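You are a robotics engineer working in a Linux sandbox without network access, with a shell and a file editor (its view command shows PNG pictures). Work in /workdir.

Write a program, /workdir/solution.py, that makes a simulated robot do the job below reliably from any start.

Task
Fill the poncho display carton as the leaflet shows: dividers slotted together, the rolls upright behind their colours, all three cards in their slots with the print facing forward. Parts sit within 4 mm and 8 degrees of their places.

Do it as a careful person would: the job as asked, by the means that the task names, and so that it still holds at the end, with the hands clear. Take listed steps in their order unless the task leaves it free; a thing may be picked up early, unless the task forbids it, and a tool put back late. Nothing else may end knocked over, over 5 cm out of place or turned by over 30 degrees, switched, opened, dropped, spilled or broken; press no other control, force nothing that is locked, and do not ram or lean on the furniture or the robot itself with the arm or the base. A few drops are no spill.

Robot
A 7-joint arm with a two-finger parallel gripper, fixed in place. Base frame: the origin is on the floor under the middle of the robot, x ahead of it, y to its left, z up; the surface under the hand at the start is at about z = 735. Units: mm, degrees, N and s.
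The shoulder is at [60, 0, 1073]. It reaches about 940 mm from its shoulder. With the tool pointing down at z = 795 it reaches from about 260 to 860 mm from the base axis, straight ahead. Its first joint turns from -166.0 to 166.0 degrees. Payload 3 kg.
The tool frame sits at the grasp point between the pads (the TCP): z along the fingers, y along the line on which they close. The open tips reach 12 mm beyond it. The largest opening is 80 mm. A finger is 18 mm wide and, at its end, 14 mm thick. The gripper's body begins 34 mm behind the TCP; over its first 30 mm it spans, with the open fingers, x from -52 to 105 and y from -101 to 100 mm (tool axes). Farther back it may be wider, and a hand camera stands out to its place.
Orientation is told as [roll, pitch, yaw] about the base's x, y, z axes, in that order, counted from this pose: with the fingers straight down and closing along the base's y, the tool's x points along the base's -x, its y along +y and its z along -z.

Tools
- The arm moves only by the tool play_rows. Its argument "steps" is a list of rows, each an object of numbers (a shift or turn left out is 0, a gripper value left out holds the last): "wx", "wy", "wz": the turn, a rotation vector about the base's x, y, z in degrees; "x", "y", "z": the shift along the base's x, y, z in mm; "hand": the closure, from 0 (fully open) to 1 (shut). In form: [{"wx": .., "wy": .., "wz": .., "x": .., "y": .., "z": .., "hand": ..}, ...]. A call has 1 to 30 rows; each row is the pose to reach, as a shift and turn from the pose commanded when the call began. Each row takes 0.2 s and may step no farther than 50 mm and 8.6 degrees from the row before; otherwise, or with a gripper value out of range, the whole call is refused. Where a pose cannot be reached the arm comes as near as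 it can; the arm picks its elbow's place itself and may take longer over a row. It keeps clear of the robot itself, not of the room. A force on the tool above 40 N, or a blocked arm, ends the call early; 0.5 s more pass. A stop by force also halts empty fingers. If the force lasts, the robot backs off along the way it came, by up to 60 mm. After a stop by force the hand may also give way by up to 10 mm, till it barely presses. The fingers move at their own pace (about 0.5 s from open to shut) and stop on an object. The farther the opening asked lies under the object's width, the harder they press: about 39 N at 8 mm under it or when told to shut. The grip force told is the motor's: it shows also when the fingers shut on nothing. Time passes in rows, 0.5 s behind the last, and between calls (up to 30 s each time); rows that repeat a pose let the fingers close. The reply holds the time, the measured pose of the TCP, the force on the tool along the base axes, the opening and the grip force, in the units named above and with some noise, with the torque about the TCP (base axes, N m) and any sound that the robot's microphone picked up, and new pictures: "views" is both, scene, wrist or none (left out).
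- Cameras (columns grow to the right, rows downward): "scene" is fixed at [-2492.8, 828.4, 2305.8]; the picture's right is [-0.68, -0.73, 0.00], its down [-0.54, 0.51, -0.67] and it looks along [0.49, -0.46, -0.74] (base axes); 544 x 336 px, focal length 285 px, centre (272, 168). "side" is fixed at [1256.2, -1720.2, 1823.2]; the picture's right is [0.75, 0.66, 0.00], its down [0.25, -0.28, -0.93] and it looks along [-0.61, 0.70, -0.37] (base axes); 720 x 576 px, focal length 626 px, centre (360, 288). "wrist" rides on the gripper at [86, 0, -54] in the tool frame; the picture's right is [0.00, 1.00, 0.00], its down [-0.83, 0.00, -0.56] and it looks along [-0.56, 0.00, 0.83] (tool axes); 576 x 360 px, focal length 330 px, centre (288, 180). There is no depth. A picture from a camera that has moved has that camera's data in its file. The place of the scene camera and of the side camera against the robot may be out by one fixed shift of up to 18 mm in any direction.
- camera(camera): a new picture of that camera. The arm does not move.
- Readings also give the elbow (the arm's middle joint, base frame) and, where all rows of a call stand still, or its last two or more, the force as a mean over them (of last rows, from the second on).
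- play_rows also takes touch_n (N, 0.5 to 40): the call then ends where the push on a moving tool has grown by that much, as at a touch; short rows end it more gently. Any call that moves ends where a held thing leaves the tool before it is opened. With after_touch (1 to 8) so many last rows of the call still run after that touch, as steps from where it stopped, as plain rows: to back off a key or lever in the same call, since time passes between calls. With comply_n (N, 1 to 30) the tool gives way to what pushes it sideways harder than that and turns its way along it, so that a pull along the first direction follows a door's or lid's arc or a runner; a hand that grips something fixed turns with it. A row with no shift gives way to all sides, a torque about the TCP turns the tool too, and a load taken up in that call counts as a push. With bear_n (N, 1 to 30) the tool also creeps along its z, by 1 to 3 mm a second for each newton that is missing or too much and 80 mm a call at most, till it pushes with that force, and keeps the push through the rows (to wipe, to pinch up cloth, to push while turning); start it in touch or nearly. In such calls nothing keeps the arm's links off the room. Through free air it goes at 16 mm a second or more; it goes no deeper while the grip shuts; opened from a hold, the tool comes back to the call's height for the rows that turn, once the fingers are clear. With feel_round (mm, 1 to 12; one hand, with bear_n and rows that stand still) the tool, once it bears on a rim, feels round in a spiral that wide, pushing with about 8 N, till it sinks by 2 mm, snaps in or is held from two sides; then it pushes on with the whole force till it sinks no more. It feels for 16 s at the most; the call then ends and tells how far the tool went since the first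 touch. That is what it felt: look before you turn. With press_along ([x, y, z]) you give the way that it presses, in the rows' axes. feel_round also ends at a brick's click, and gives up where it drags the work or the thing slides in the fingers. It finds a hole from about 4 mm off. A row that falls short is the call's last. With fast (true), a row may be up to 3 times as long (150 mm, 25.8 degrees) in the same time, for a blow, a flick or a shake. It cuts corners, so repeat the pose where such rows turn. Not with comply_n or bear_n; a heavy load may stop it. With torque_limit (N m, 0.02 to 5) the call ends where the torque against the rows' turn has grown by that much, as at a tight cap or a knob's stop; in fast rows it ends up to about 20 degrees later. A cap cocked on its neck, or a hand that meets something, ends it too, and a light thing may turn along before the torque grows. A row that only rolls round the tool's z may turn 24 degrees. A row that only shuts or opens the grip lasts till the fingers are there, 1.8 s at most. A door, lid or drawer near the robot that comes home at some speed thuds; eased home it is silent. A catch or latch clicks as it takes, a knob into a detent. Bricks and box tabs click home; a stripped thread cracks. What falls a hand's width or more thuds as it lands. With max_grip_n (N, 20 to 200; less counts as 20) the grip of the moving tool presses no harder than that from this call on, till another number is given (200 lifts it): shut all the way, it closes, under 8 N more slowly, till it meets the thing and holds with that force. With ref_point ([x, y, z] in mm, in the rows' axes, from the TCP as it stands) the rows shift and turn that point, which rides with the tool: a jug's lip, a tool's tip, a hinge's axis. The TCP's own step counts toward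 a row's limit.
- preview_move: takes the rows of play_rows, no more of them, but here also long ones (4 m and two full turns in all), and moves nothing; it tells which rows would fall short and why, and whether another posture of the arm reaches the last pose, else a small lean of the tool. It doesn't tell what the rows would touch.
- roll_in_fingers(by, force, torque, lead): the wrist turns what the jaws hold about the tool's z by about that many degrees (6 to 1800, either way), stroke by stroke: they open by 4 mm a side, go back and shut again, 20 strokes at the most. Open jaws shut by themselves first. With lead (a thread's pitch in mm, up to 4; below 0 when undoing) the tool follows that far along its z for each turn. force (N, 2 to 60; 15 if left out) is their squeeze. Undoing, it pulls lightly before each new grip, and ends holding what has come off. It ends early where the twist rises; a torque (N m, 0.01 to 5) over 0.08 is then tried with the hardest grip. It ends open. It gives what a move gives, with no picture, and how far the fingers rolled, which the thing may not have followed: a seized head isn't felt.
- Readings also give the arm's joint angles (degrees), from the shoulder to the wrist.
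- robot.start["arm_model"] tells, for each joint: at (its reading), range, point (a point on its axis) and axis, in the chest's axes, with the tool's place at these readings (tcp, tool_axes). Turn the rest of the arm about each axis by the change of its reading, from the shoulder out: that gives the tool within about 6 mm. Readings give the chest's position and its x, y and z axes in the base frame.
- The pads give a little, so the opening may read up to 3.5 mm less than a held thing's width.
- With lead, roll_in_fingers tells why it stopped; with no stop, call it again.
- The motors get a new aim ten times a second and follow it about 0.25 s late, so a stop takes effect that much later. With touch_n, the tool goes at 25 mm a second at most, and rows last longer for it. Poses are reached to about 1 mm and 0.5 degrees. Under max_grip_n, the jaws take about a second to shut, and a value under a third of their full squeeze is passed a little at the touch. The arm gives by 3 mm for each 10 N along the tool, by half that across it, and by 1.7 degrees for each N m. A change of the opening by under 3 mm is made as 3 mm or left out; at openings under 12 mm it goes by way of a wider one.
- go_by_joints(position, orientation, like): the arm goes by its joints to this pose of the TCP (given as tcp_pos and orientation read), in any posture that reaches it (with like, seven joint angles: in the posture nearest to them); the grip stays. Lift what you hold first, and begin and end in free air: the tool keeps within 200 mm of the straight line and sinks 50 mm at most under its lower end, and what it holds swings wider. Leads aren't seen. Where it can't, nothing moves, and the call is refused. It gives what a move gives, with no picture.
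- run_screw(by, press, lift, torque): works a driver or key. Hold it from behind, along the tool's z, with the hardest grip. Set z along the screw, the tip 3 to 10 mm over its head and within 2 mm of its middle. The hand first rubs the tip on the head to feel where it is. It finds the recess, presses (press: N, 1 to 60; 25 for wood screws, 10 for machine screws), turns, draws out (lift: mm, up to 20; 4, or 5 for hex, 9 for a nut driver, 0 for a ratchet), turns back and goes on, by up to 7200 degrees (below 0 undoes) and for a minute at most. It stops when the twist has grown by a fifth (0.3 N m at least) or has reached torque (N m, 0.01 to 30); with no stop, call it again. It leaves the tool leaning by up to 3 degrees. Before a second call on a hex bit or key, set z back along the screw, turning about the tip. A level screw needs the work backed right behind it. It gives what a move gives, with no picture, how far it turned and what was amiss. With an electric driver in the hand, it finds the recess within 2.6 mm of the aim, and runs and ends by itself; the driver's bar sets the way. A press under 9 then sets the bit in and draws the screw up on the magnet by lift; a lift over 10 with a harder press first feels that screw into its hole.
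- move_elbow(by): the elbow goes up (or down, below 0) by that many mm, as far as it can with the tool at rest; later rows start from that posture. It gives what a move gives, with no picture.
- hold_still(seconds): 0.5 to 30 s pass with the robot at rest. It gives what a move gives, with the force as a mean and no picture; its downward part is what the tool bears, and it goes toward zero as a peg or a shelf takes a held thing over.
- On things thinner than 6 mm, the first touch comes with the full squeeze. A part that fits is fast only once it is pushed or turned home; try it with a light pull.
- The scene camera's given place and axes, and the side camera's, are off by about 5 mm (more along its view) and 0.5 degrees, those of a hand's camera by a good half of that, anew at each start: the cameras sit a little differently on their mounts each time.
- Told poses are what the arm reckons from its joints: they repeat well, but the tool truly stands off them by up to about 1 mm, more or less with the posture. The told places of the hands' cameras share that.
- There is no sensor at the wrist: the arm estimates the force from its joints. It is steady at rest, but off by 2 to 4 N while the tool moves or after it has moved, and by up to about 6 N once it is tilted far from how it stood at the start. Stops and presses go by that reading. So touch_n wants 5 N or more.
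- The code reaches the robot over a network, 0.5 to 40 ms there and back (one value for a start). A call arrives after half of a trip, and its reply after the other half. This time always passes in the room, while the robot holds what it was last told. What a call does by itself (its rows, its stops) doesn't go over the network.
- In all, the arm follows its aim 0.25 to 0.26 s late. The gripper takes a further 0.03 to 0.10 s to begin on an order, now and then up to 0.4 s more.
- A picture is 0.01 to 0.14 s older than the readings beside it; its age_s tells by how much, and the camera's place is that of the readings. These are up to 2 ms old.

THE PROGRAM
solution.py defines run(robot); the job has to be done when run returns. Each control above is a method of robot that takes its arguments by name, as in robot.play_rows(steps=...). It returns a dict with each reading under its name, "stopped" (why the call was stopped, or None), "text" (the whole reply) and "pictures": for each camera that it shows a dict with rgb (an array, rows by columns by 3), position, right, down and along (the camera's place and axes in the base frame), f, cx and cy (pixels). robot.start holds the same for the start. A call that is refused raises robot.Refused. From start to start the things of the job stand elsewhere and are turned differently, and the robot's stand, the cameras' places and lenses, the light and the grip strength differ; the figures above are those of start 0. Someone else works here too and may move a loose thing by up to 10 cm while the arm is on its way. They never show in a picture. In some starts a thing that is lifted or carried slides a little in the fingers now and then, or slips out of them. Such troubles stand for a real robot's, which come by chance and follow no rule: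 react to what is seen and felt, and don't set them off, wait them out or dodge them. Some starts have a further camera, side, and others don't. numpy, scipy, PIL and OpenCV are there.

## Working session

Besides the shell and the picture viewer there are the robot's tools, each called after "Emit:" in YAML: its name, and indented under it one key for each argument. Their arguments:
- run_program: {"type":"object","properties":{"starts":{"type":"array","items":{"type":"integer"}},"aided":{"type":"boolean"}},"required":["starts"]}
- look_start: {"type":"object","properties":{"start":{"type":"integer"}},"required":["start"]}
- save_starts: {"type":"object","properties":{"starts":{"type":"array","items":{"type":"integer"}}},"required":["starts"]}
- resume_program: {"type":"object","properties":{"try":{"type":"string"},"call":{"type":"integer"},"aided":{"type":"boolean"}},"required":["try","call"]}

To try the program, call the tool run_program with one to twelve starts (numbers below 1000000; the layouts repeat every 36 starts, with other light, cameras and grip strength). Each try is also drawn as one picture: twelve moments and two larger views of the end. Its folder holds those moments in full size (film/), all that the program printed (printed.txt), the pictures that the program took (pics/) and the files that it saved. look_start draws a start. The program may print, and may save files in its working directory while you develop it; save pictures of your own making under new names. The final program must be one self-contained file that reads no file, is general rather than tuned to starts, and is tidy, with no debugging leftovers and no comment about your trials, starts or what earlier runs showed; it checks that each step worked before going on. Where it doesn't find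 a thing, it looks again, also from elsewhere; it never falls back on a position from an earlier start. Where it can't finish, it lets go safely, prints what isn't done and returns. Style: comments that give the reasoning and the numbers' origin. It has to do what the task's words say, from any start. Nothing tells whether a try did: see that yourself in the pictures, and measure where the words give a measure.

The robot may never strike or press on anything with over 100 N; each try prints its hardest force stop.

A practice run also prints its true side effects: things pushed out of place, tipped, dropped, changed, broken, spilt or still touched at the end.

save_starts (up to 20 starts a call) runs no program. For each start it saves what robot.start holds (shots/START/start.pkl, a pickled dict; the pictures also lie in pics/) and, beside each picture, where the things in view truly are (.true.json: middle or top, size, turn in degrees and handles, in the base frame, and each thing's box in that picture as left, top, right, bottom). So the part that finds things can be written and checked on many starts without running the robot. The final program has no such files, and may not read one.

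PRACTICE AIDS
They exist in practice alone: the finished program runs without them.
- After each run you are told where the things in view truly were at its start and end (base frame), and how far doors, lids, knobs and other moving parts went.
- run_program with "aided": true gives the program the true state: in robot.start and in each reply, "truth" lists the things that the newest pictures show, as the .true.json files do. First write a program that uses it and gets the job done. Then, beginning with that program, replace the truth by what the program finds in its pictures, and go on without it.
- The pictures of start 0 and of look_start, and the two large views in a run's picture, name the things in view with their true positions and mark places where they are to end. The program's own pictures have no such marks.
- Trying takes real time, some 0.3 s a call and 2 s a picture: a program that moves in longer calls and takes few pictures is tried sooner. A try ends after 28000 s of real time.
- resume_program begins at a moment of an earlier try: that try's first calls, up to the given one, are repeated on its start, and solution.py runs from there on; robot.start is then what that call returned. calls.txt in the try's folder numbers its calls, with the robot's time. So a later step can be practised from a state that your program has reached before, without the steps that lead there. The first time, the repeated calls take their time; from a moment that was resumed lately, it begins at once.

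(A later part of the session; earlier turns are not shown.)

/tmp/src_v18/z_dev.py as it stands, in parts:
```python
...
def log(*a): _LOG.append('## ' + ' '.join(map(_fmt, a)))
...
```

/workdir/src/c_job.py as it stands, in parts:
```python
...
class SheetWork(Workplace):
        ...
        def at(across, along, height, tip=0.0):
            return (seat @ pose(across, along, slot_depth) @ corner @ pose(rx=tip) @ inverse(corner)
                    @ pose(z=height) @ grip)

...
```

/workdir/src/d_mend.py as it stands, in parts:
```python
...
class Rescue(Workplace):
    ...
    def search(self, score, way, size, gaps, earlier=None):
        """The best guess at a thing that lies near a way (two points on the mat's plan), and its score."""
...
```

Emit:
run_program:
  starts: [199,193,190,189,196,187]
  aided: true

```text
start 199: the program ran to its end; ended at 1699 s after 985 calls; force stops 1, the hardest at 40 N; side effects: none; picture: runs/049_start199/film.png
truly, at the start (base frame, mm): long divider middle [166.0, 626.0, 774.0], turned -45.0 degrees; long divider middle [197.0, 656.0, 774.0], turned -45.0 degrees; short divider middle [227.0, 687.0, 774.0], turned -45.0 degrees; short divider middle [257.0, 717.0, 774.0], turned -45.0 degrees; short divider middle [288.0, 747.0, 774.0], turned -45.0 degrees; yellow poncho roll middle [619.0, 190.0, 796.0], turned -36.0 degrees; yellow poncho roll middle [677.0, 363.0, 796.0], turned -51.0 degrees; yellow poncho roll middle [503.0, 305.0, 796.0], turned -70.0 degrees; red poncho roll middle [677.0, 247.0, 796.0], turned -35.0 degrees; red poncho roll middle [735.0, 421.0, 796.0], turned -50.0 degrees; red poncho roll middle [561.0, 363.0, 796.0], turned -69.0 degrees; blue poncho roll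 middle [735.0, 305.0, 796.0], turned -34.0 degrees; blue poncho roll middle [561.0, 247.0, 796.0], turned -53.0 degrees; blue poncho roll middle [619.0, 421.0, 796.0], turned -68.0 degrees; green poncho roll middle [807.0, 375.0, 796.0], turned -33.0 degrees; green poncho roll middle [619.0, 305.0, 796.0], turned -52.0 degrees
truly, at the end (base frame, mm): long divider middle [495.0, 560.0, 778.0], turned -45.0 degrees; long divider middle [457.0, 523.0, 778.0], turned -45.0 degrees; short divider middle [439.0, 579.0, 778.0], turned -135.0 degrees; short divider middle [476.0, 541.0, 778.0], turned -135.0 degrees; short divider middle [514.0, 504.0, 778.0], turned -135.0 degrees; yellow poncho roll middle [619.0, 190.0, 796.0], turned -36.0 degrees; yellow poncho roll middle [678.0, 364.0, 796.0], turned -51.0 degrees; yellow poncho roll middle [504.0, 306.0, 796.0], turned -70.0 degrees; red poncho roll middle [677.0, 248.0, 796.0], turned -35.0 degrees; red poncho roll middle [736.0, 422.0, 796.0], turned -50.0 degrees; red poncho roll middle [562.0, 364.0, 796.0], turned -69.0 degrees; blue poncho roll middle [736.0, 306.0, 796.0], turned -34.0 degrees; blue poncho roll middle [561.0, 248.0, 796.0], turned -53.0 degrees; blue poncho roll middle [620.0, 422.0, 796.0], turned -68.0 degrees; green poncho roll middle [807.0, 376.0, 796.0], turned -33.0 degrees; green poncho roll middle [620.0, 306.0, 796.0], turned -52.0 degrees
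Mishap at part 8: the NEW card does not go into its slot.
The carton is filled.

start 193: the program ran to its end; ended at 750 s after 423 calls; force stops 0; side effects: none; picture: runs/049_start193/film.png
truly, at the start (base frame, mm): long divider middle [95.0, 626.0, 774.0], turned -45.0 degrees; long divider middle [126.0, 656.0, 774.0], turned -45.0 degrees; short divider middle [156.0, 687.0, 774.0], turned -45.0 degrees; short divider middle [187.0, 717.0, 774.0], turned -45.0 degrees; short divider middle [217.0, 747.0, 774.0], turned -45.0 degrees; yellow poncho roll middle [549.0, 190.0, 796.0], turned -36.0 degrees; yellow poncho roll middle [607.0, 363.0, 796.0], turned -51.0 degrees; yellow poncho roll middle [433.0, 305.0, 796.0], turned -70.0 degrees; red poncho roll middle [607.0, 247.0, 796.0], turned -35.0 degrees; red poncho roll middle [665.0, 421.0, 796.0], turned -50.0 degrees; red poncho roll middle [491.0, 363.0, 796.0], turned -69.0 degrees; blue poncho roll middle [665.0, 305.0, 796.0], turned -34.0 degrees; blue poncho roll middle [491.0, 247.0, 796.0], turned -53.0 degrees; blue poncho roll middle [549.0, 421.0, 796.0], turned -68.0 degrees; green poncho roll middle [723.0, 363.0, 796.0], turned -33.0 degrees; green poncho roll middle [549.0, 305.0, 796.0], turned -52.0 degrees
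truly, at the end (base frame, mm): long divider middle [420.0, 554.0, 778.0], turned -45.0 degrees; long divider middle [382.0, 516.0, 778.0], turned -45.0 degrees; short divider middle [364.0, 573.0, 778.0], turned -135.0 degrees; short divider middle [401.0, 535.0, 778.0], turned -135.0 degrees; short divider middle [438.0, 498.0, 778.0], turned -134.0 degrees; yellow poncho roll middle [549.0, 190.0, 796.0], turned -36.0 degrees; yellow poncho roll middle [607.0, 364.0, 796.0], turned -51.0 degrees; yellow poncho roll middle [433.0, 306.0, 796.0], turned -70.0 degrees; red poncho roll middle [607.0, 248.0, 796.0], turned -35.0 degrees; red poncho roll middle [665.0, 422.0, 796.0], turned -50.0 degrees; red poncho roll middle [491.0, 364.0, 796.0], turned -69.0 degrees; blue poncho roll middle [665.0, 306.0, 796.0], turned -34.0 degrees; blue poncho roll middle [491.0, 248.0, 796.0], turned -53.0 degrees; blue poncho roll middle [549.0, 422.0, 796.0], turned -68.0 degrees; green poncho roll middle [723.0, 364.0, 796.0], turned -33.0 degrees; green poncho roll middle [549.0, 306.0, 796.0], turned -52.0 degrees
The carton is filled.

start 190: the program ran to its end; ended at 771 s after 427 calls; force stops 0; side effects: none; picture: runs/049_start190/film.png
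truly, at the start (base frame, mm): long divider middle [202.0, 590.0, 774.0], turned -45.0 degrees; long divider middle [232.0, 621.0, 774.0], turned -45.0 degrees; short divider middle [262.0, 651.0, 774.0], turned -45.0 degrees; short divider middle [293.0, 682.0, 774.0], turned -45.0 degrees; short divider middle [323.0, 712.0, 774.0], turned -45.0 degrees; yellow poncho roll middle [655.0, 154.0, 796.0], turned -36.0 degrees; yellow poncho roll middle [713.0, 328.0, 796.0], turned -51.0 degrees; yellow poncho roll middle [539.0, 270.0, 796.0], turned -70.0 degrees; red poncho roll middle [713.0, 212.0, 796.0], turned -35.0 degrees; red poncho roll middle [771.0, 386.0, 796.0], turned -50.0 degrees; red poncho roll middle [597.0, 328.0, 796.0], turned -69.0 degrees; blue poncho roll middle [760.0, 278.0, 796.0], turned -64.0 degrees; blue poncho roll middle [597.0, 212.0, 796.0], turned -53.0 degrees; blue poncho roll middle [655.0, 386.0, 796.0], turned -68.0 degrees; green poncho roll middle [829.0, 328.0, 796.0], turned -33.0 degrees; green poncho roll middle [655.0, 270.0, 796.0], turned -52.0 degrees
truly, at the end (base frame, mm): long divider middle [528.0, 522.0, 778.0], turned -44.0 degrees; long divider middle [491.0, 484.0, 778.0], turned -44.0 degrees; short divider middle [472.0, 540.0, 778.0], turned -134.0 degrees; short divider middle [509.0, 503.0, 778.0], turned -135.0 degrees; short divider middle [547.0, 466.0, 778.0], turned -134.0 degrees; yellow poncho roll middle [655.0, 154.0, 796.0], turned -36.0 degrees; yellow poncho roll middle [713.0, 328.0, 796.0], turned -51.0 degrees; yellow poncho roll middle [539.0, 270.0, 796.0], turned -70.0 degrees; red poncho roll middle [713.0, 212.0, 796.0], turned -35.0 degrees; red poncho roll middle [771.0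, 386.0, 796.0], turned -50.0 degrees; red poncho roll middle [597.0, 328.0, 796.0], turned -69.0 degrees; blue poncho roll middle [760.0, 278.0, 796.0], turned -64.0 degrees; blue poncho roll middle [597.0, 212.0, 796.0], turned -53.0 degrees; blue poncho roll middle [655.0, 386.0, 796.0], turned -68.0 degrees; green poncho roll middle [829.0, 328.0, 796.0], turned -33.0 degrees; green poncho roll middle [655.0, 270.0, 796.0], turned -52.0 degrees
The carton is filled.

start 189: the program ran to its end; ended at 843 s after 460 calls; force stops 0; side effects: none; picture: runs/049_start189/film.png
truly, at the start (base frame, mm): long divider middle [202.0, 590.0, 774.0], turned -45.0 degrees; long divider middle [232.0, 621.0, 774.0], turned -45.0 degrees; short divider middle [262.0, 651.0, 774.0], turned -45.0 degrees; short divider middle [293.0, 682.0, 774.0], turned -45.0 degrees; short divider middle [323.0, 712.0, 774.0], turned -45.0 degrees; yellow poncho roll middle [652.0, 143.0, 796.0], turned 14.0 degrees; yellow poncho roll middle [713.0, 328.0, 796.0], turned -51.0 degrees; yellow poncho roll middle [539.0, 270.0, 796.0], turned -70.0 degrees; red poncho roll middle [713.0, 212.0, 796.0], turned -35.0 degrees; red poncho roll middle [771.0, 386.0, 796.0], turned -50.0 degrees; red poncho roll middle [597.0, 328.0, 796.0], turned -69.0 degrees; blue poncho roll middle [771.0, 270.0, 796.0], turned -34.0 degrees; blue poncho roll middle [597.0, 212.0, 796.0], turned -53.0 degrees; blue poncho roll middle [655.0, 386.0, 796.0], turned -68.0 degrees; green poncho roll middle [829.0, 328.0, 796.0], turned -33.0 degrees; green poncho roll middle [655.0, 270.0, 796.0], turned -52.0 degrees
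truly, at the end (base frame, mm): long divider middle [526.0, 520.0, 778.0], turned -45.0 degrees; long divider middle [489.0, 483.0, 778.0], turned -45.0 degrees; short divider middle [470.0, 538.0, 778.0], turned -135.0 degrees; short divider middle [507.0, 501.0, 778.0], turned -135.0 degrees; short divider middle [545.0, 464.0, 778.0], turned -134.0 degrees; yellow poncho roll middle [652.0, 143.0, 796.0], turned 14.0 degrees; yellow poncho roll middle [713.0, 328.0, 796.0], turned -51.0 degrees; yellow poncho roll middle [539.0, 270.0, 796.0], turned -70.0 degrees; red poncho roll middle [713.0, 212.0, 796.0], turned -35.0 degrees; red poncho roll middle [771.0, 386.0, 796.0], turned -50.0 degrees; red poncho roll middle [597.0, 328.0, 796.0], turned -69.0 degrees; blue poncho roll middle [771.0, 270.0, 796.0], turned -34.0 degrees; blue poncho roll middle [597.0, 212.0, 796.0], turned -53.0 degrees; blue poncho roll middle [655.0, 386.0, 796.0], turned -68.0 degrees; green poncho roll middle [829.0, 328.0, 796.0], turned -33.0 degrees; green poncho roll middle [655.0, 270.0, 796.0], turned -52.0 degrees
The carton is filled.

start 196: the program ran to its end; ended at 1381 s after 796 calls; force stops 0; side effects: none; picture: runs/049_start196/film.png
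truly, at the start (base frame, mm): long divider middle [237.0, 555.0, 774.0], turned -45.0 degrees; long divider middle [267.0, 585.0, 774.0], turned -45.0 degrees; short divider middle [298.0, 616.0, 774.0], turned -45.0 degrees; short divider middle [328.0, 646.0, 774.0], turned -45.0 degrees; short divider middle [359.0, 677.0, 774.0], turned -45.0 degrees; yellow poncho roll middle [690.0, 119.0, 796.0], turned -36.0 degrees; yellow poncho roll middle [748.0, 293.0, 796.0], turned -51.0 degrees; yellow poncho roll middle [583.0, 249.0, 796.0], turned -43.0 degrees; red poncho roll middle [748.0, 177.0, 796.0], turned -35.0 degrees; red poncho roll middle [806.0, 351.0, 796.0], turned -50.0 degrees; red poncho roll middle [632.0, 293.0, 796.0], turned -69.0 degrees; blue poncho roll middle [806.0, 235.0, 796.0], turned -34.0 degrees; blue poncho roll middle [634.0, 168.0, 796.0], turned 45.0 degrees; blue poncho roll middle [690.0, 351.0, 796.0], turned -68.0 degrees; green poncho roll middle [880.0, 294.0, 796.0], turned -47.0 degrees; green poncho roll middle [690.0, 235.0, 796.0], turned -52.0 degrees
truly, at the end (base frame, mm): long divider middle [564.0, 482.0, 778.0], turned -46.0 degrees; long divider middle [527.0, 445.0, 778.0], turned -46.0 degrees; short divider middle [509.0, 502.0, 778.0], turned -136.0 degrees; short divider middle [546.0, 463.0, 778.0], turned -135.0 degrees; short divider middle [583.0, 426.0, 778.0], turned -135.0 degrees; yellow poncho roll middle [690.0, 119.0, 796.0], turned -36.0 degrees; yellow poncho roll middle [748.0, 293.0, 796.0], turned -51.0 degrees; yellow poncho roll middle [583.0, 249.0, 796.0], turned -43.0 degrees; red poncho roll middle [748.0, 177.0, 796.0], turned -35.0 degrees; red poncho roll middle [806.0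, 351.0, 796.0], turned -50.0 degrees; red poncho roll middle [632.0, 293.0, 796.0], turned -69.0 degrees; blue poncho roll middle [806.0, 235.0, 796.0], turned -34.0 degrees; blue poncho roll middle [634.0, 168.0, 796.0], turned 45.0 degrees; blue poncho roll middle [690.0, 351.0, 796.0], turned -68.0 degrees; green poncho roll middle [880.0, 294.0, 796.0], turned -48.0 degrees; green poncho roll middle [690.0, 235.0, 796.0], turned -52.0 degrees
The carton is filled.

start 187: the program ran to its end; ended at 749 s after 415 calls; force stops 0; side effects: none; picture: runs/049_start187/film.png
truly, at the start (base frame, mm): long divider middle [202.0, 590.0, 774.0], turned -45.0 degrees; long divider middle [232.0, 621.0, 774.0], turned -45.0 degrees; short divider middle [262.0, 651.0, 774.0], turned -45.0 degrees; short divider middle [293.0, 682.0, 774.0], turned -45.0 degrees; short divider middle [323.0, 712.0, 774.0], turned -45.0 degrees; yellow poncho roll middle [655.0, 154.0, 796.0], turned -36.0 degrees; yellow poncho roll middle [713.0, 328.0, 796.0], turned -51.0 degrees; yellow poncho roll middle [539.0, 270.0, 796.0], turned -70.0 degrees; red poncho roll middle [713.0, 212.0, 796.0], turned -35.0 degrees; red poncho roll middle [761.0, 376.0, 796.0], turned 26.0 degrees; red poncho roll middle [597.0, 328.0, 796.0], turned -69.0 degrees; blue poncho roll middle [775.0, 259.0, 796.0], turned -117.0 degrees; blue poncho roll middle [605.0, 219.0, 796.0], turned 37.0 degrees; blue poncho roll middle [655.0, 386.0, 796.0], turned -68.0 degrees; green poncho roll middle [840.0, 338.0, 796.0], turned -71.0 degrees; green poncho roll middle [655.0, 270.0, 796.0], turned -52.0 degrees
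truly, at the end (base frame, mm): long divider middle [522.0, 522.0, 778.0], turned -45.0 degrees; long divider middle [485.0, 484.0, 778.0], turned -45.0 degrees; short divider middle [466.0, 540.0, 778.0], turned -135.0 degrees; short divider middle [503.0, 503.0, 778.0], turned -135.0 degrees; short divider middle [541.0, 466.0, 778.0], turned -134.0 degrees; yellow poncho roll middle [655.0, 154.0, 796.0], turned -36.0 degrees; yellow poncho roll middle [713.0, 328.0, 796.0], turned -51.0 degrees; yellow poncho roll middle [539.0, 270.0, 796.0], turned -70.0 degrees; red poncho roll middle [713.0, 212.0, 796.0], turned -35.0 degrees; red poncho roll middle [761.0, 376.0, 796.0], turned 26.0 degrees; red poncho roll middle [597.0, 328.0, 796.0], turned -69.0 degrees; blue poncho roll middle [775.0, 259.0, 796.0], turned -117.0 degrees; blue poncho roll middle [605.0, 219.0, 796.0], turned 37.0 degrees; blue poncho roll middle [655.0, 386.0, 796.0], turned -68.0 degrees; green poncho roll middle [840.0, 338.0, 796.0], turned -71.0 degrees; green poncho roll middle [655.0, 270.0, 796.0], turned -52.0 degrees
The carton is filled.
```

```bash
cd /workdir && cat > dev/cards.py <<'EOF'
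import sys,re,glob
# the small cards' attempts, one line each
for f in sorted(glob.glob(f'runs/{sys.argv[1]}*/log.txt')):
    print('==',f.split('/')[1]); on=False; line=''
    for l in open(f):
        w=l.split()
        if l.startswith('## sheet'):
            on=w[2] in('NEW_card','ONE_SIZE_card')
            if line: print(line); line=''
            if on:
                a=re.search(r'\[([^\]]*)\]',l)[1].split(); line=f'{w[2][:3]} at({float(a[0]):.0f},{float(a[1]):.1f})'
        elif not on: continue
        elif l.startswith('## grip'): line+=' grip '+','.join(w[-5:])+' |'
        elif l.startswith('## FORCED'): line+=f' F{w[2]}'
        elif l.startswith('## tap'): line+=f" {float(w[-1]):.1f}"
        elif l.startswith('## seated'): line+=f' | {w[5][0]} low{w[4]} {float(w[6]):.0f}'
        elif l.startswith('## STAND'): line+=f' stand({w[2]},{w[3]})'
        elif l.startswith('## pressed'): line+=f' pressed {w[2]}'
        elif l.startswith('## TROUBLE'): line+=' T:'+l[11:50].strip()
        elif 'passed its limit' in l: line+=' LIMIT@'+w[2].split('/')[-1]
    if line: print(line)
EOF
python3 dev/cards.py 049 | grep -v -E "^(NEW|ONE) at\([^)]*\)$" | cut -c1-200
```

```text
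== 049_start187
ONE at(-2,-0.4) grip 0,90,0.00,0,5 | F7 -7.6 | F low-6 25 stand(0.28,-0.30)
ONE at(2,-0.2) grip 0,90,0.00,0,5 | F-7 0.9 0.7 -2.3 | F low-6 30 stand(-0.14,0.10)
ONE at(1,-0.1) grip 0,90,0.00,0,5 | -24.4 | T low-6 1
NEW at(-1,-0.3) grip 15,90,-2.50,12,5 | F-7 1.1 1.1 1.1 0.9 1.1 0.9 1.1 1.1 1.1 0.9 | F low-6 32 stand(-0.77,0.72)
NEW at(2,1.1) grip 0,90,0.00,0,5 | F7 -8.3 | F low-6 24 stand(-0.00,-0.50)
NEW at(3,-0.5) grip 0,90,0.00,0,5 | -25.0 | T low-6 1
== 049_start189
ONE at(-2,-0.3) grip 0,90,0.00,0,5 | F7 -7.2 | F low-6 26 stand(0.06,0.30)
ONE at(1,-0.0) grip 0,90,0.00,0,5 | F-7 -2.1 | F low-6 31 stand(0.49,-0.30)
ONE at(1,0.4) grip 0,90,0.00,0,5 | -0.2 0.3 -0.2 -0.3 -7.4 | F low-6 25 stand(0.06,1.00)
ONE at(1,-0.3) grip 0,90,0.00,0,5 | -24.8 | T low-6 1
NEW at(-2,-0.3) grip 15,90,-2.50,12,5 | F-7 -4.1 | F low-6 27 stand(-0.50,3.83)
NEW at(-0,0.5) grip 0,90,0.00,0,5 | F7 -8.9 | F low-6 24 stand(0.06,0.10)
NEW at(1,-0.4) grip 0,90,0.00,0,5 | 0.1 -25.1 | T low-6 0
== 049_start190
ONE at(-2,-0.5) grip 0,90,0.00,0,5 | F7 -7.5 | F low-6 25 stand(-0.21,-0.20)
ONE at(1,-0.2) grip 0,90,0.00,0,5 | F-7 0.4 -2.6 | F low-6 30 stand(0.29,-0.30)
ONE at(1,-0.2) grip 0,90,0.00,0,5 | 0.4 0.6 0.7 -24.8 | T low-6 1
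NEW at(-2,-0.8) grip 15,90,-2.50,12,5 | F-7 0.5 0.5 0.6 0.5 0.6 0.4 0.6 0.6 0.4 -7.4 | F low-6 24 stand(-1.40,-0.20)
NEW at(2,0.2) grip 0,90,0.00,0,5 | F7 0.5 0.3 0.1 0.3 0.1 0.1 -0.1 -0.1 -0.1 -0.1 | F low-6 33 stand(-0.70,0.50)
NEW at(0,-0.3) grip 0,90,0.00,0,5 | -24.6 | T low-6 1
== 049_start193
ONE at(-2,-0.8) grip 0,90,0.00,0,5 | F7 -8.6 | F low-6 24 stand(0.79,-0.40)
ONE at(0,-0.1) grip 0,90,0.00,0,5 | F-7 -1.7 0.5 0.5 0.1 0.2 0.1 -0.1 0.0 -0.1 -0.2 | F low-6 32 stand(0.15,1.10)
ONE at(0,-0.8) grip 0,90,0.00,0,5 | -24.9 | T low-6 1
NEW at(-2,-0.6) grip 18,90,-2.50,6,5 | F-7 -2.4 | F low-6 30 stand(-0.22,0.52)
NEW at(1,0.5) grip 0,90,0.00,0,5 | F7 0.4 0.5 -7.7 | F low-6 25 stand(0.64,-0.20)
NEW at(-4,-0.8) grip 0,90,0.00,0,5 | -24.8 | T low-6 1
== 049_start196
ONE at(-1,-1.3) grip 0,90,0.00,0,5 | F7 -7.4 | F low-6 25 stand(0.22,0.40)
ONE at(1,0.3) grip 0,90,0.00,0,5 | F-7 0.6 -2.1 | F low-6 30 stand(-0.13,-0.20)
ONE at(1,-0.1) grip 0,90,0.00,0,5 | 0.7 0.5 -0.2 0.1 0.2 0.1 0.6 0.2 0.1 0.1 | F low-6 33 stand(0.43,1.00)
ONE at(1,-1.0) grip 0,90,0.00,0,5 | -24.7 | T low-6 1
NEW at(-3,-1.3) grip 3,90,-2.50,0,5 | F-7 0.1 -0.0 -0.3 -0.4 -0.5 -0.6 -0.6 -0.7 -0.9 -1.2 | F low-6 31 stand(0.57,-1.08)
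NEW at(-2,-0.8) grip 0,90,0.00,0,5 | F7 -0.1 -7.5 | F low-6 25 stand(0.15,-0.20)
NEW at(2,0.3) grip 0,90,0.00,0,5 | 0.6 -0.3 0.6 0.3 0.5 0.5 0.1 -0.4 -0.1 -0.5 | F low-6 32 stand(0.57,-0.30)
NEW at(-2,-0.7) grip 0,90,0.00,0,5 | 0.6 0.2 -0.1 -0.1 0.1 -0.1 -0.1 -0.1 -0.3 -6.5 | F low-6 26 stand(0.57,-0.40)
NEW at(1,-1.0) grip 0,90,0.00,0,5 | 0.3 -23.9 | T low-6 1
== 049_start199
ONE at(-2,-0.0) grip 0,90,-2.50,0,5 | F7 -7.8 | F low-6 25 stand(0.01,0.84)
ONE at(2,-0.0) grip 0,90,0.00,0,5 | F-7 -2.6 | F low-6 30 stand(-0.06,0.10)
ONE at(1,-0.1) grip 0,90,0.00,0,5 | 0.3 0.2 0.4 0.2 -24.4 | T low-6 1
NEW at(-1,-0.2) grip 39,90,-2.50,12,5 | F-7 6.0 | F low7 37 stand(-0.06,-2.10)
NEW at(-3,-3.7) grip 0,90,0.00,0,5 | F7 0.7 0.6 0.5 0.4 0.3 0.1 0.1 -0.1 0.1 -0.0 | F low-6 33 stand(-0.13,0.20)
NEW at(-3,-0.4) grip 0,90,0.00,0,5 | 0.1 0.2 0.4 0.1 0.0 0.2 -0.1 -0.1 0.0 -0.1 | F low-6 33 stand(0.65,-0.40)
NEW at(-3,-0.5) grip 0,90,0.00,0,5 | -0.2 -1.5 LIMIT@enter_slot -0.6 -1.1 -4.7 | F low-6 28 stand(0.22,-0.80)
NEW at(-3,-0.2) grip 0,90,0.00,0,5 | 0.1 -0.2 0.1 0.2 0.3 0.1 0.1 -0.1 -0.5 -0.3 | F low-6 32 stand(0.15,3.20)
NEW at(-4,-1.3) grip 0,90,0.00,0,5 | 0.5 0.4 -0.1 0.1 -0.3 -0.4 -0.6 -0.6 -0.5 -0.4 | F low-6 32 stand(0.22,1.80)
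NEW at(-3,-1.1) grip 0,90,0.00,0,5 | 0.4 0.8 0.4 0.5 0.5 0.5 0.4 0.6 -0.1 -0.3 | F low-6 32 stand(0.01,1.90)
NEW at(-3,-0.4) grip 0,90,0.00,0,5 | -4.9 | F low-6 28 stand(0.08,-0.20)
NEW at(-4,-0.0) grip 0,90,0.00,0,5 | T:the NEW card does not go into its slot stand(0.22,0.30)
NEW at(-4,-0.3) grip 0,90,0.00,0,5 | 0.5 0.1 -0.0 -0.1 -0.1 -0.2 -0.3 -0.5 -0.6 -6.3 | F low-6 26 stand(-1.13,2.60)
NEW at(-4,-1.1) grip 0,90,0.00,0,5 | 0.8 0.8 0.6 0.4 0.4 0.5 0.2 0.1 -0.4 -0.3 | F low-6 32 stand(-0.15,-0.10)
NEW at(-4,-0.7) grip 0,90,0.00,0,5 | -0.4 -0.0 -0.1 -0.0 -26.0 | T low-6 1
```

```bash
cd /workdir && n=$(grep -n "## grip NEW" runs/049_start199/log.txt | sed -n 3p | cut -d: -f1); sed -n "$((n-2)),$((n+42))p" runs/049_start199/log.txt | sed -E 's/^([0-9]+) t=[0-9.]+ [^ ]*\/([^ \/]+) /\1 \2 /; s/ q3=[^ ]*//; s/STOP: stopped in row//' | cut -c1-125; grep -E "## (track|cal)" runs/049_start199/log.txt | tail -22 | cut -c4-50 | paste - - ; python3 - <<'EOF'
import re,glob,collections
# first attempts at small cards in ordinary runs: number of taps
c=collections.Counter(); acr=collections.Counter()
for f in sorted(glob.glob('runs/03[6-9]*/log.txt')+glob.glob('runs/046*/log.txt')):
    on=False
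    for l in open(f):
        if l.startswith('## grip'): on='NEW' in l or 'ONE' in l; n=0; nm=l.split()[2]
        elif on and l.startswith('## tap'): n+=1
        elif on and l.startswith('## seated'): c[nm,n,l.split()[5]]+=1; acr[l.split()[3]]+=1; on=False
print(sorted(c.items())); print(acr)
EOF
```

```text
395 look  p=[-172.59  276.86  227.52] F=[0.5, 1.7, 1.0] w=80.0 g=0.1 PIC 35
## sheet NEW_card [-3.44 -0.36  0.  ] 0.59
## grip NEW card 0 90 0.00 0 5
396 set_jaws {'max_grip_n': 200} p=[-172.59  276.86  227.52] F=[0.5, 1.7, 1.0] w=31.3 g=0.1
397 go  p=[-172.66  277.07  251.62] F=[-0.7, -0.5, -0.8] w=31.3 g=0.1
398 swing  p=[-112.28  276.21  251.82] F=[-1.7, -1.0, -0.2] w=31.3 g=0.1
399 go {'touch_n': 15} p=[-111.57  276.07  131.22] F=[1.2, 1.0, 2.6] w=31.3 g=0.1
400 take_sheet {'touch_n': 8} p=[-111.57  276.49   61.52] F=[-0.2, 0.2, 1.2] w=31.3 g=0.0
401 set_jaws {'max_grip_n': 40} p=[-111.71  276.49   61.52] F=[-0.2, 0.0, 1.2] w=2.2 g=41.7
402 take_sheet  p=[-111.57  276.21   77.02] F=[-0.1, -0.3, -1.8] w=2.2 g=41.4
403 take_sheet  p=[-111.92  276.42  101.22] F=[0.7, 0.5, -1.4] w=2.2 g=42.4
404 go  p=[-111.99  276.35  251.82] F=[-0.8, -0.3, -1.4] w=2.2 g=42.5
405 swing  p=[  0.25 -81.02 256.92] F=[1.3, -0.2, 0.2] w=2.2 g=41.7
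406 look  p=[ -0.04 -82.86 256.72] F=[0.9, 1.0, -1.3] w=2.2 g=42.2 PIC 36
## track 22 [ 0.07 -0.21] 0.02
407 swing  p=[-84.49  41.77 252.22] F=[1.1, 0.3, -0.6] w=2.2 g=42.0
408 go {'touch_n': 15} p=[-83.78  41.34 187.22] F=[0.3, 0.9, 0.7] w=2.2 g=41.9
409 enter_slot  p=[-83.92  44.03 161.82] F=[0.4, 0.0, -0.2] w=2.2 g=41.8
410 enter_slot {'touch_n': 8} p=[-83.33  49.26 127.32] F=[1.7, -0.4, 1.6] w=2.2 g=42.6  14 touch
## tap 0 False [ 0.7   1.09 33.18] 0.10
411 enter_slot  p=[-83.69  48.34 132.32] F=[0.7, 0.1, -1.0] w=2.2 g=41.8
412 enter_slot {'touch_n': 8} p=[-83.47  49.55 127.42] F=[0.1, -0.2, 1.2] w=2.2 g=42.4  4: touch
## tap -0.60 False [ 0.56  1.38 33.28] 0.20
413 enter_slot  p=[-82.84  48.06 133.22] F=[0.0, 0.3, -1.7] w=2.2 g=41.8
414 enter_slot {'touch_n': 8} p=[-82.41  49.47 127.62] F=[1.7, -1.1, 2.5] w=2.2 g=41.6  5: touch
## tap 0.60 False [ 1.62  1.3  33.48] 0.40
415 enter_slot  p=[-82.7   48.34 132.72] F=[1.6, 0.4, -2.1] w=2.2 g=41.8
416 enter_slot {'touch_n': 8} p=[-82.27  49.9  127.32] F=[0.1, 1.3, 1.4] w=2.2 g=42.3  5: touch
## tap 0 False [ 1.76  1.83 33.19] 0.10
417 enter_slot  p=[-83.62  48.7  132.62] F=[0.2, -0.7, -0.7] w=2.2 g=42.1
418 enter_slot {'touch_n': 8} p=[-83.33  50.25 127.22] F=[-1.3, -0.7, 1.5] w=2.2 g=41.9  5: touch
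## tap -1.20 False [ 0.7   2.08 33.08] 0.00
419 enter_slot  p=[-80.72  49.47 132.92] F=[0.1, -0.2, -2.2] w=2.2 g=42.4
420 enter_slot {'touch_n': 8} p=[-80.29  50.6  127.42] F=[0.2, 0.4, 0.7] w=2.2 g=41.2  5: touch
## tap 1.20 False [ 3.74  2.54 33.29] 0.20
421 enter_slot  p=[-81.57  49.61 132.42] F=[-1.2, 0.7, -0.7] w=2.2 g=42.1
422 enter_slot {'touch_n': 8} p=[-82.13  51.03 127.12] F=[0.2, 0.1, 1.9] w=2.2 g=42.2  5: touch
## tap -0.60 False [ 1.9   2.86 32.98] -0.10
423 enter_slot  p=[-80.64  50.81 133.22] F=[0.5, -0.2, -2.0] w=2.2 g=42.0
424 enter_slot {'touch_n': 8} p=[-80.57  50.6  127.12] F=[1.5, -0.4, 2.1] w=2.2 g=41.5  5: touch
## tap 0.60 False [ 3.46  2.43 32.98] -0.10
425 enter_slot  p=[-82.77  50.25 133.62] F=[0.6, -0.1, -1.0] w=2.2 g=42.6
426 enter_slot {'touch_n': 8} p=[-82.48  51.1  127.22] F=[0.3, -0.9, 0.5] w=2.2 g=42.0  5: touch
## tap -1.80 False [ 1.55  3.04 33.09] 0.00
427 enter_slot  p=[-78.73  50.45 133.12] F=[0.4, -0.4, -1.8] w=2.2 g=41.6
cal 8 0.22 [-1.7   2.58 -1.86] [470.56 541.04 7	track 20 [-0.   -0.04] 0.01
track 20 [ 0.6 -0.6] -0.19	track 24 [0.72 0.02] 0.00
track 24 [-0.1  -0.08] -0.06	track 24 [-0.43 -0.06] -0.07
track 21 [ 0.04 -0.2 ] 0.03	track 19 [ 0.56 -0.06] -0.11
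track 21 [0.07 0.85] -0.01	track 21 [-0.6  -1.22] 0.45
track 21 [ 0.69 -0.02] 0.17	track 18 [0.06 0.01] -0.04
track 22 [ 0.07 -0.21] 0.02	track 22 [ 0.38 -0.06] -0.08
track 21 [ 0.27 -0.55] 0.11	track 22 [0.25 0.05] 0.11
track 21 [0.34 0.17] -0.08	track 21 [ 0.17 -0.21] -0.07
track 22 [-0.07 -1.01] 0.28	track 21 [ 0.49 -0.07] 0.01
track 21 [ 0.39 -0.25] -0.13	track 22 [-0.07  0.13] 0.05
[(('NEW', 1, 'True'), 14), (('NEW', 2, 'True'), 3), (('NEW', 9, 'True'), 1), (('NEW', 10, 'False'), 1), (('ONE', 1, 'True'), 11), (('ONE', 2, 'True'), 5), (('ONE', 3, 'True'), 3)]
Counter({'0': 25, '-0.60': 8, '0.60': 3, '-1.80': 1, '1.80': 1})
```

```bash
cd /workdir && python3 - <<'EOF'
import re,glob,numpy as np
np.set_printoptions(precision=1,suppress=True,linewidth=200)
rows=[]
for f in sorted(glob.glob('runs/03[3-9]*/log.txt')+glob.glob('runs/04*/log.txt')):
    e=[]
    for l in open(f):
        if l.startswith('## tap'):
            a=float(l.split()[2]); x=np.array(re.search(r'\[([^\]]*)\]',l)[1].split(),float); e.append((x[0]-a,x[1]))
        elif l.startswith('## seated'):
            if len(e)>=8: e=np.array(e); rows.append((f.split('/')[1],l.split()[2][:6],e[:9,0],e[0,0],np.polyfit(range(8),e[:8,0],1)[0],np.polyfit(range(8),e[:8,1],1)[0]))
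            e=[]
for r in rows[::3]: print(r[0],r[1],r[2],'slope %.2f %.2f'%r[4:])
a=np.array([r[3:5] for r in rows]); print(len(rows),np.polyfit(a[:,0],a[:,1],1),np.corrcoef(a.T)[0,1])
EOF
cp solution.py /tmp/exp049.py; cat > solution.py <<'EOF'
import numpy as np
def run(robot):
    print(robot.start['stopped'])
    p0=np.array(robot.start['tcp_pos'])
    def show(tag, r): print(tag, (np.array(r['tcp_pos'])-p0).round(1), r['orientation'], bool(r.get('stopped')))
    show('start', robot.start)
    show('rest', robot.play_rows(steps=[{}]*3))
    for k in range(3):
        show('up', robot.play_rows(steps=[{'z': 6}]*3))
        show('down free', robot.play_rows(steps=[{'z': -2}, {'z': -4}], touch_n=8))
        show('touch', robot.play_rows(steps=[{'z': -3}, {'z': -6}], touch_n=8))
EOF
```

```text
034_start166 NEW_ca [0.9 1.1 1.6 2.  2.6 1.9 1.6 2.1] slope 0.16 -0.09
046_start178 NEW_ca [0.4 1.5 1.9 3.  3.3 4.3 4.6 5.  5.5] slope 0.66 -0.05
049_start190 NEW_ca [1.  1.4 2.  2.9 2.6 3.1 4.2 4.4 5.8] slope 0.49 -0.40
049_start196 header [1.1 1.6 2.3 3.2 3.4 4.  4.2 4.6 5.4] slope 0.51 -0.14
049_start196 NEW_ca [0.4 1.1 0.4 0.  0.8 0.9 0.6 0.7 0.7] slope 0.02 -0.86
049_start199 NEW_ca [0.3 1.4 1.5 2.1 1.4 2.2 2.6 2.1 2.1] slope 0.24 -0.57
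049_start199 NEW_ca [0.6 1.3 1.4 1.7 2.2 2.6 3.6 3.8 4. ] slope 0.45 -0.25
049_start199 NEW_ca [0.1 0.5 0.6 1.  1.3 0.9 1.2 1.5 1.9] slope 0.18 0.05
22 [-0.1  0.4] -0.2105488598140589
```

Emit:
resume_program:
  try: "049_start199"
  call: 410

```text
start 199: the program ran to its end; ended at 758 s after 10 calls; force stops 0; side effects: poncho new is still touched; picture: runs/050_start199/film.png
truly, at the start (base frame, mm): long divider middle [166.0, 626.0, 774.0], turned -45.0 degrees; long divider middle [197.0, 656.0, 774.0], turned -45.0 degrees; short divider middle [227.0, 687.0, 774.0], turned -45.0 degrees; short divider middle [257.0, 717.0, 774.0], turned -45.0 degrees; short divider middle [288.0, 747.0, 774.0], turned -45.0 degrees; yellow poncho roll middle [619.0, 190.0, 796.0], turned -36.0 degrees; yellow poncho roll middle [677.0, 363.0, 796.0], turned -51.0 degrees; yellow poncho roll middle [503.0, 305.0, 796.0], turned -70.0 degrees; red poncho roll middle [677.0, 247.0, 796.0], turned -35.0 degrees; red poncho roll middle [735.0, 421.0, 796.0], turned -50.0 degrees; red poncho roll middle [561.0, 363.0, 796.0], turned -69.0 degrees; blue poncho roll middle [735.0, 305.0, 796.0], turned -34.0 degrees; blue poncho roll middle [561.0, 247.0, 796.0], turned -53.0 degrees; blue poncho roll middle [619.0, 421.0, 796.0], turned -68.0 degrees; green poncho roll middle [807.0, 375.0, 796.0], turned -33.0 degrees; green poncho roll middle [619.0, 305.0, 796.0], turned -52.0 degrees
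truly, at the end (base frame, mm): long divider middle [492.0, 560.0, 778.0], turned -45.0 degrees; long divider middle [454.0, 522.0, 778.0], turned -45.0 degrees; short divider middle [435.0, 579.0, 778.0], turned -135.0 degrees; short divider middle [473.0, 541.0, 778.0], turned -135.0 degrees; short divider middle [510.0, 504.0, 778.0], turned -135.0 degrees; yellow poncho roll middle [619.0, 190.0, 796.0], turned -36.0 degrees; yellow poncho roll middle [678.0, 364.0, 796.0], turned -51.0 degrees; yellow poncho roll middle [504.0, 306.0, 796.0], turned -70.0 degrees; red poncho roll middle [677.0, 248.0, 796.0], turned -35.0 degrees; red poncho roll middle [736.0, 422.0, 796.0], turned -50.0 degrees; red poncho roll middle [562.0, 364.0, 796.0], turned -69.0 degrees; blue poncho roll middle [735.0, 306.0, 796.0], turned -34.0 degrees; blue poncho roll middle [561.0, 248.0, 796.0], turned -53.0 degrees; blue poncho roll middle [620.0, 422.0, 796.0], turned -68.0 degrees; green poncho roll middle [807.0, 376.0, 796.0], turned -33.0 degrees; green poncho roll middle [620.0, 306.0, 796.0], turned -52.0 degrees
stopped in row 14: the force on the tool changed by as much as was asked; the commanded pose now lies on the row's line, as far along as the tool got
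start [0. 0. 0.] [0.0, -6.5, 134.9] True
rest [ 0.  -0.1  0.1] [0.1, -6.5, 134.9] False
up [ 0.  -0.2  5.7] [0.0, -6.6, 134.9] False
down free [-0.1 -0.4  1.6] [0.0, -6.6, 134.9] False
touch [0.  0.1 0. ] [0.0, -6.5, 134.9] True
up [-0.1 -0.1  5.2] [0.0, -6.6, 134.9] False
down free [-0.2  0.   1.2] [0.0, -6.6, 134.9] False
touch [0.1 0.2 0. ] [0.0, -6.5, 134.9] True
up [-0.1  0.   5.6] [0.0, -6.6, 134.9] False
down free [-0.1  0.1  1.3] [0.0, -6.6, 134.9] False
touch [ 0.1  0.2 -0.1] [0.0, -6.5, 134.9] True
```

Emit:
resume_program:
  try: "049_start199"
  call: 416

```text
start 199: the program ran to its end; ended at 766 s after 10 calls; force stops 0; side effects: poncho new is still touched; picture: runs/051_start199/film.png
truly, at the start (base frame, mm): long divider middle [166.0, 626.0, 774.0], turned -45.0 degrees; long divider middle [197.0, 656.0, 774.0], turned -45.0 degrees; short divider middle [227.0, 687.0, 774.0], turned -45.0 degrees; short divider middle [257.0, 717.0, 774.0], turned -45.0 degrees; short divider middle [288.0, 747.0, 774.0], turned -45.0 degrees; yellow poncho roll middle [619.0, 190.0, 796.0], turned -36.0 degrees; yellow poncho roll middle [677.0, 363.0, 796.0], turned -51.0 degrees; yellow poncho roll middle [503.0, 305.0, 796.0], turned -70.0 degrees; red poncho roll middle [677.0, 247.0, 796.0], turned -35.0 degrees; red poncho roll middle [735.0, 421.0, 796.0], turned -50.0 degrees; red poncho roll middle [561.0, 363.0, 796.0], turned -69.0 degrees; blue poncho roll middle [735.0, 305.0, 796.0], turned -34.0 degrees; blue poncho roll middle [561.0, 247.0, 796.0], turned -53.0 degrees; blue poncho roll middle [619.0, 421.0, 796.0], turned -68.0 degrees; green poncho roll middle [807.0, 375.0, 796.0], turned -33.0 degrees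; green poncho roll middle [619.0, 305.0, 796.0], turned -52.0 degrees
truly, at the end (base frame, mm): long divider middle [492.0, 560.0, 778.0], turned -45.0 degrees; long divider middle [454.0, 522.0, 778.0], turned -45.0 degrees; short divider middle [435.0, 579.0, 778.0], turned -135.0 degrees; short divider middle [473.0, 541.0, 778.0], turned -135.0 degrees; short divider middle [510.0, 504.0, 778.0], turned -135.0 degrees; yellow poncho roll middle [619.0, 190.0, 796.0], turned -36.0 degrees; yellow poncho roll middle [504.0, 306.0, 796.0], turned -70.0 degrees; red poncho roll middle [677.0, 248.0, 796.0], turned -35.0 degrees; red poncho roll middle [736.0, 422.0, 796.0], turned -50.0 degrees; blue poncho roll middle [735.0, 306.0, 796.0], turned -34.0 degrees; blue poncho roll middle [561.0, 248.0, 796.0], turned -53.0 degrees; blue poncho roll middle [620.0, 422.0, 796.0], turned -68.0 degrees; green poncho roll middle [807.0, 376.0, 796.0], turned -33.0 degrees; green poncho roll middle [620.0, 306.0, 796.0], turned -52.0 degrees; green poncho roll middle [678.0, 480.0, 796.0], turned -67.0 degrees; header card middle [532.0, 600.0, 841.0], turned -45.0 degrees
stopped in row 5: the force on the tool changed by as much as was asked; the commanded pose now lies on the row's line, as far along as the tool got
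start [0. 0. 0.] [0.0, -6.6, 134.9] True
rest [-0.1 -0.2 -0.1] [0.1, -6.5, 134.9] False
up [-0.1 -0.4  5.7] [0.0, -6.6, 134.9] False
down free [ 0.  -0.5  1.5] [0.0, -6.6, 134.9] False
touch [ 0.1 -0.2 -0.1] [0.0, -6.5, 134.9] True
up [ 0.  -0.3  5.1] [0.0, -6.6, 134.9] False
down free [-0.1 -0.3  1.1] [0.0, -6.6, 134.9] False
touch [ 0.3 -0.1 -0.1] [0.0, -6.5, 134.9] True
up [ 0.3 -0.2  5.1] [0.0, -6.6, 134.9] False
down free [ 0.3 -0.2  1.1] [0.0, -6.6, 134.9] False
touch [ 0.6  0.1 -0.3] [0.0, -6.5, 134.9] True
```

```bash
cd /workdir && python3 - <<'EOF'
import re,glob,numpy as np,collections
np.set_printoptions(precision=1,suppress=True,linewidth=200)
F=collections.defaultdict(list); S=collections.defaultdict(list); N=collections.defaultdict(list)
for f in sorted(glob.glob('runs/03[4-9]*/log.txt')+glob.glob('runs/04*/log.txt')):
    forced=False; taps=[]
    for l in open(f):
        if l.startswith('## FORCED'): forced=True
        elif l.startswith('## tap'):
            x=np.array(re.search(r'\[([^\]]*)\]',l)[1].split(),float); taps.append((l.split()[3]=='True',x[0],float(l.split()[-1])))
        elif l.startswith('## seated'):
            nm=l.split()[2]; nm='long' if 'long' in nm else 'short' if 'short' in nm else nm[:3]
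            if not forced:
                F[nm]+=[x for ok,x,z in taps if not ok and abs(z)<2]; N[nm].append(len(taps) if taps[-1][0] else 99)
                if taps[-1][0]: S[nm].append(taps[-1][1])
            taps=[]; forced=False
for k in S:
    n=np.array(N[k]); print(k,len(n),'first tap %.2f, missed %d'%((n==1).mean(),(n==99).sum()),'| in slot x: mean %.2f sd %.2f'%(np.mean(S[k]),np.std(S[k])),'| on rim',np.histogram(F[k],[-9,-1.2,-.6,0,.6,1.2,1.8,9])[0])
EOF
grep -n -B2 -A3 "hover = 6" src/c_job.py
```

```text
long 74 first tap 1.00, missed 0 | in slot x: mean 0.07 sd 0.27 | on rim [0 0 0 0 0 0 0]
short 112 first tap 0.99, missed 1 | in slot x: mean 0.06 sd 0.33 | on rim [0 0 0 0 0 0 0]
hea 47 first tap 0.70, missed 10 | in slot x: mean 0.26 sd 1.26 | on rim [ 0  0  1  5 11  4 14]
ONE 34 first tap 0.65, missed 2 | in slot x: mean 0.30 sd 0.42 | on rim [ 1  1  6 10  9  2  3]
NEW 46 first tap 0.54, missed 14 | in slot x: mean 0.15 sd 0.34 | on rim [ 0  0  8 20 22 20 56]
371-            if entered or abs((arm.tool - at(across, inward, 0, tip))[2, 3]) > 2:
372-                break
373:            hover = 6
374-        if entered and deepest < -22:
375-            arm.move(at(across, -0.7, deepest), step=4, touch_n=9)
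376-        short = (arm.tool - seated)[2, 3]
```

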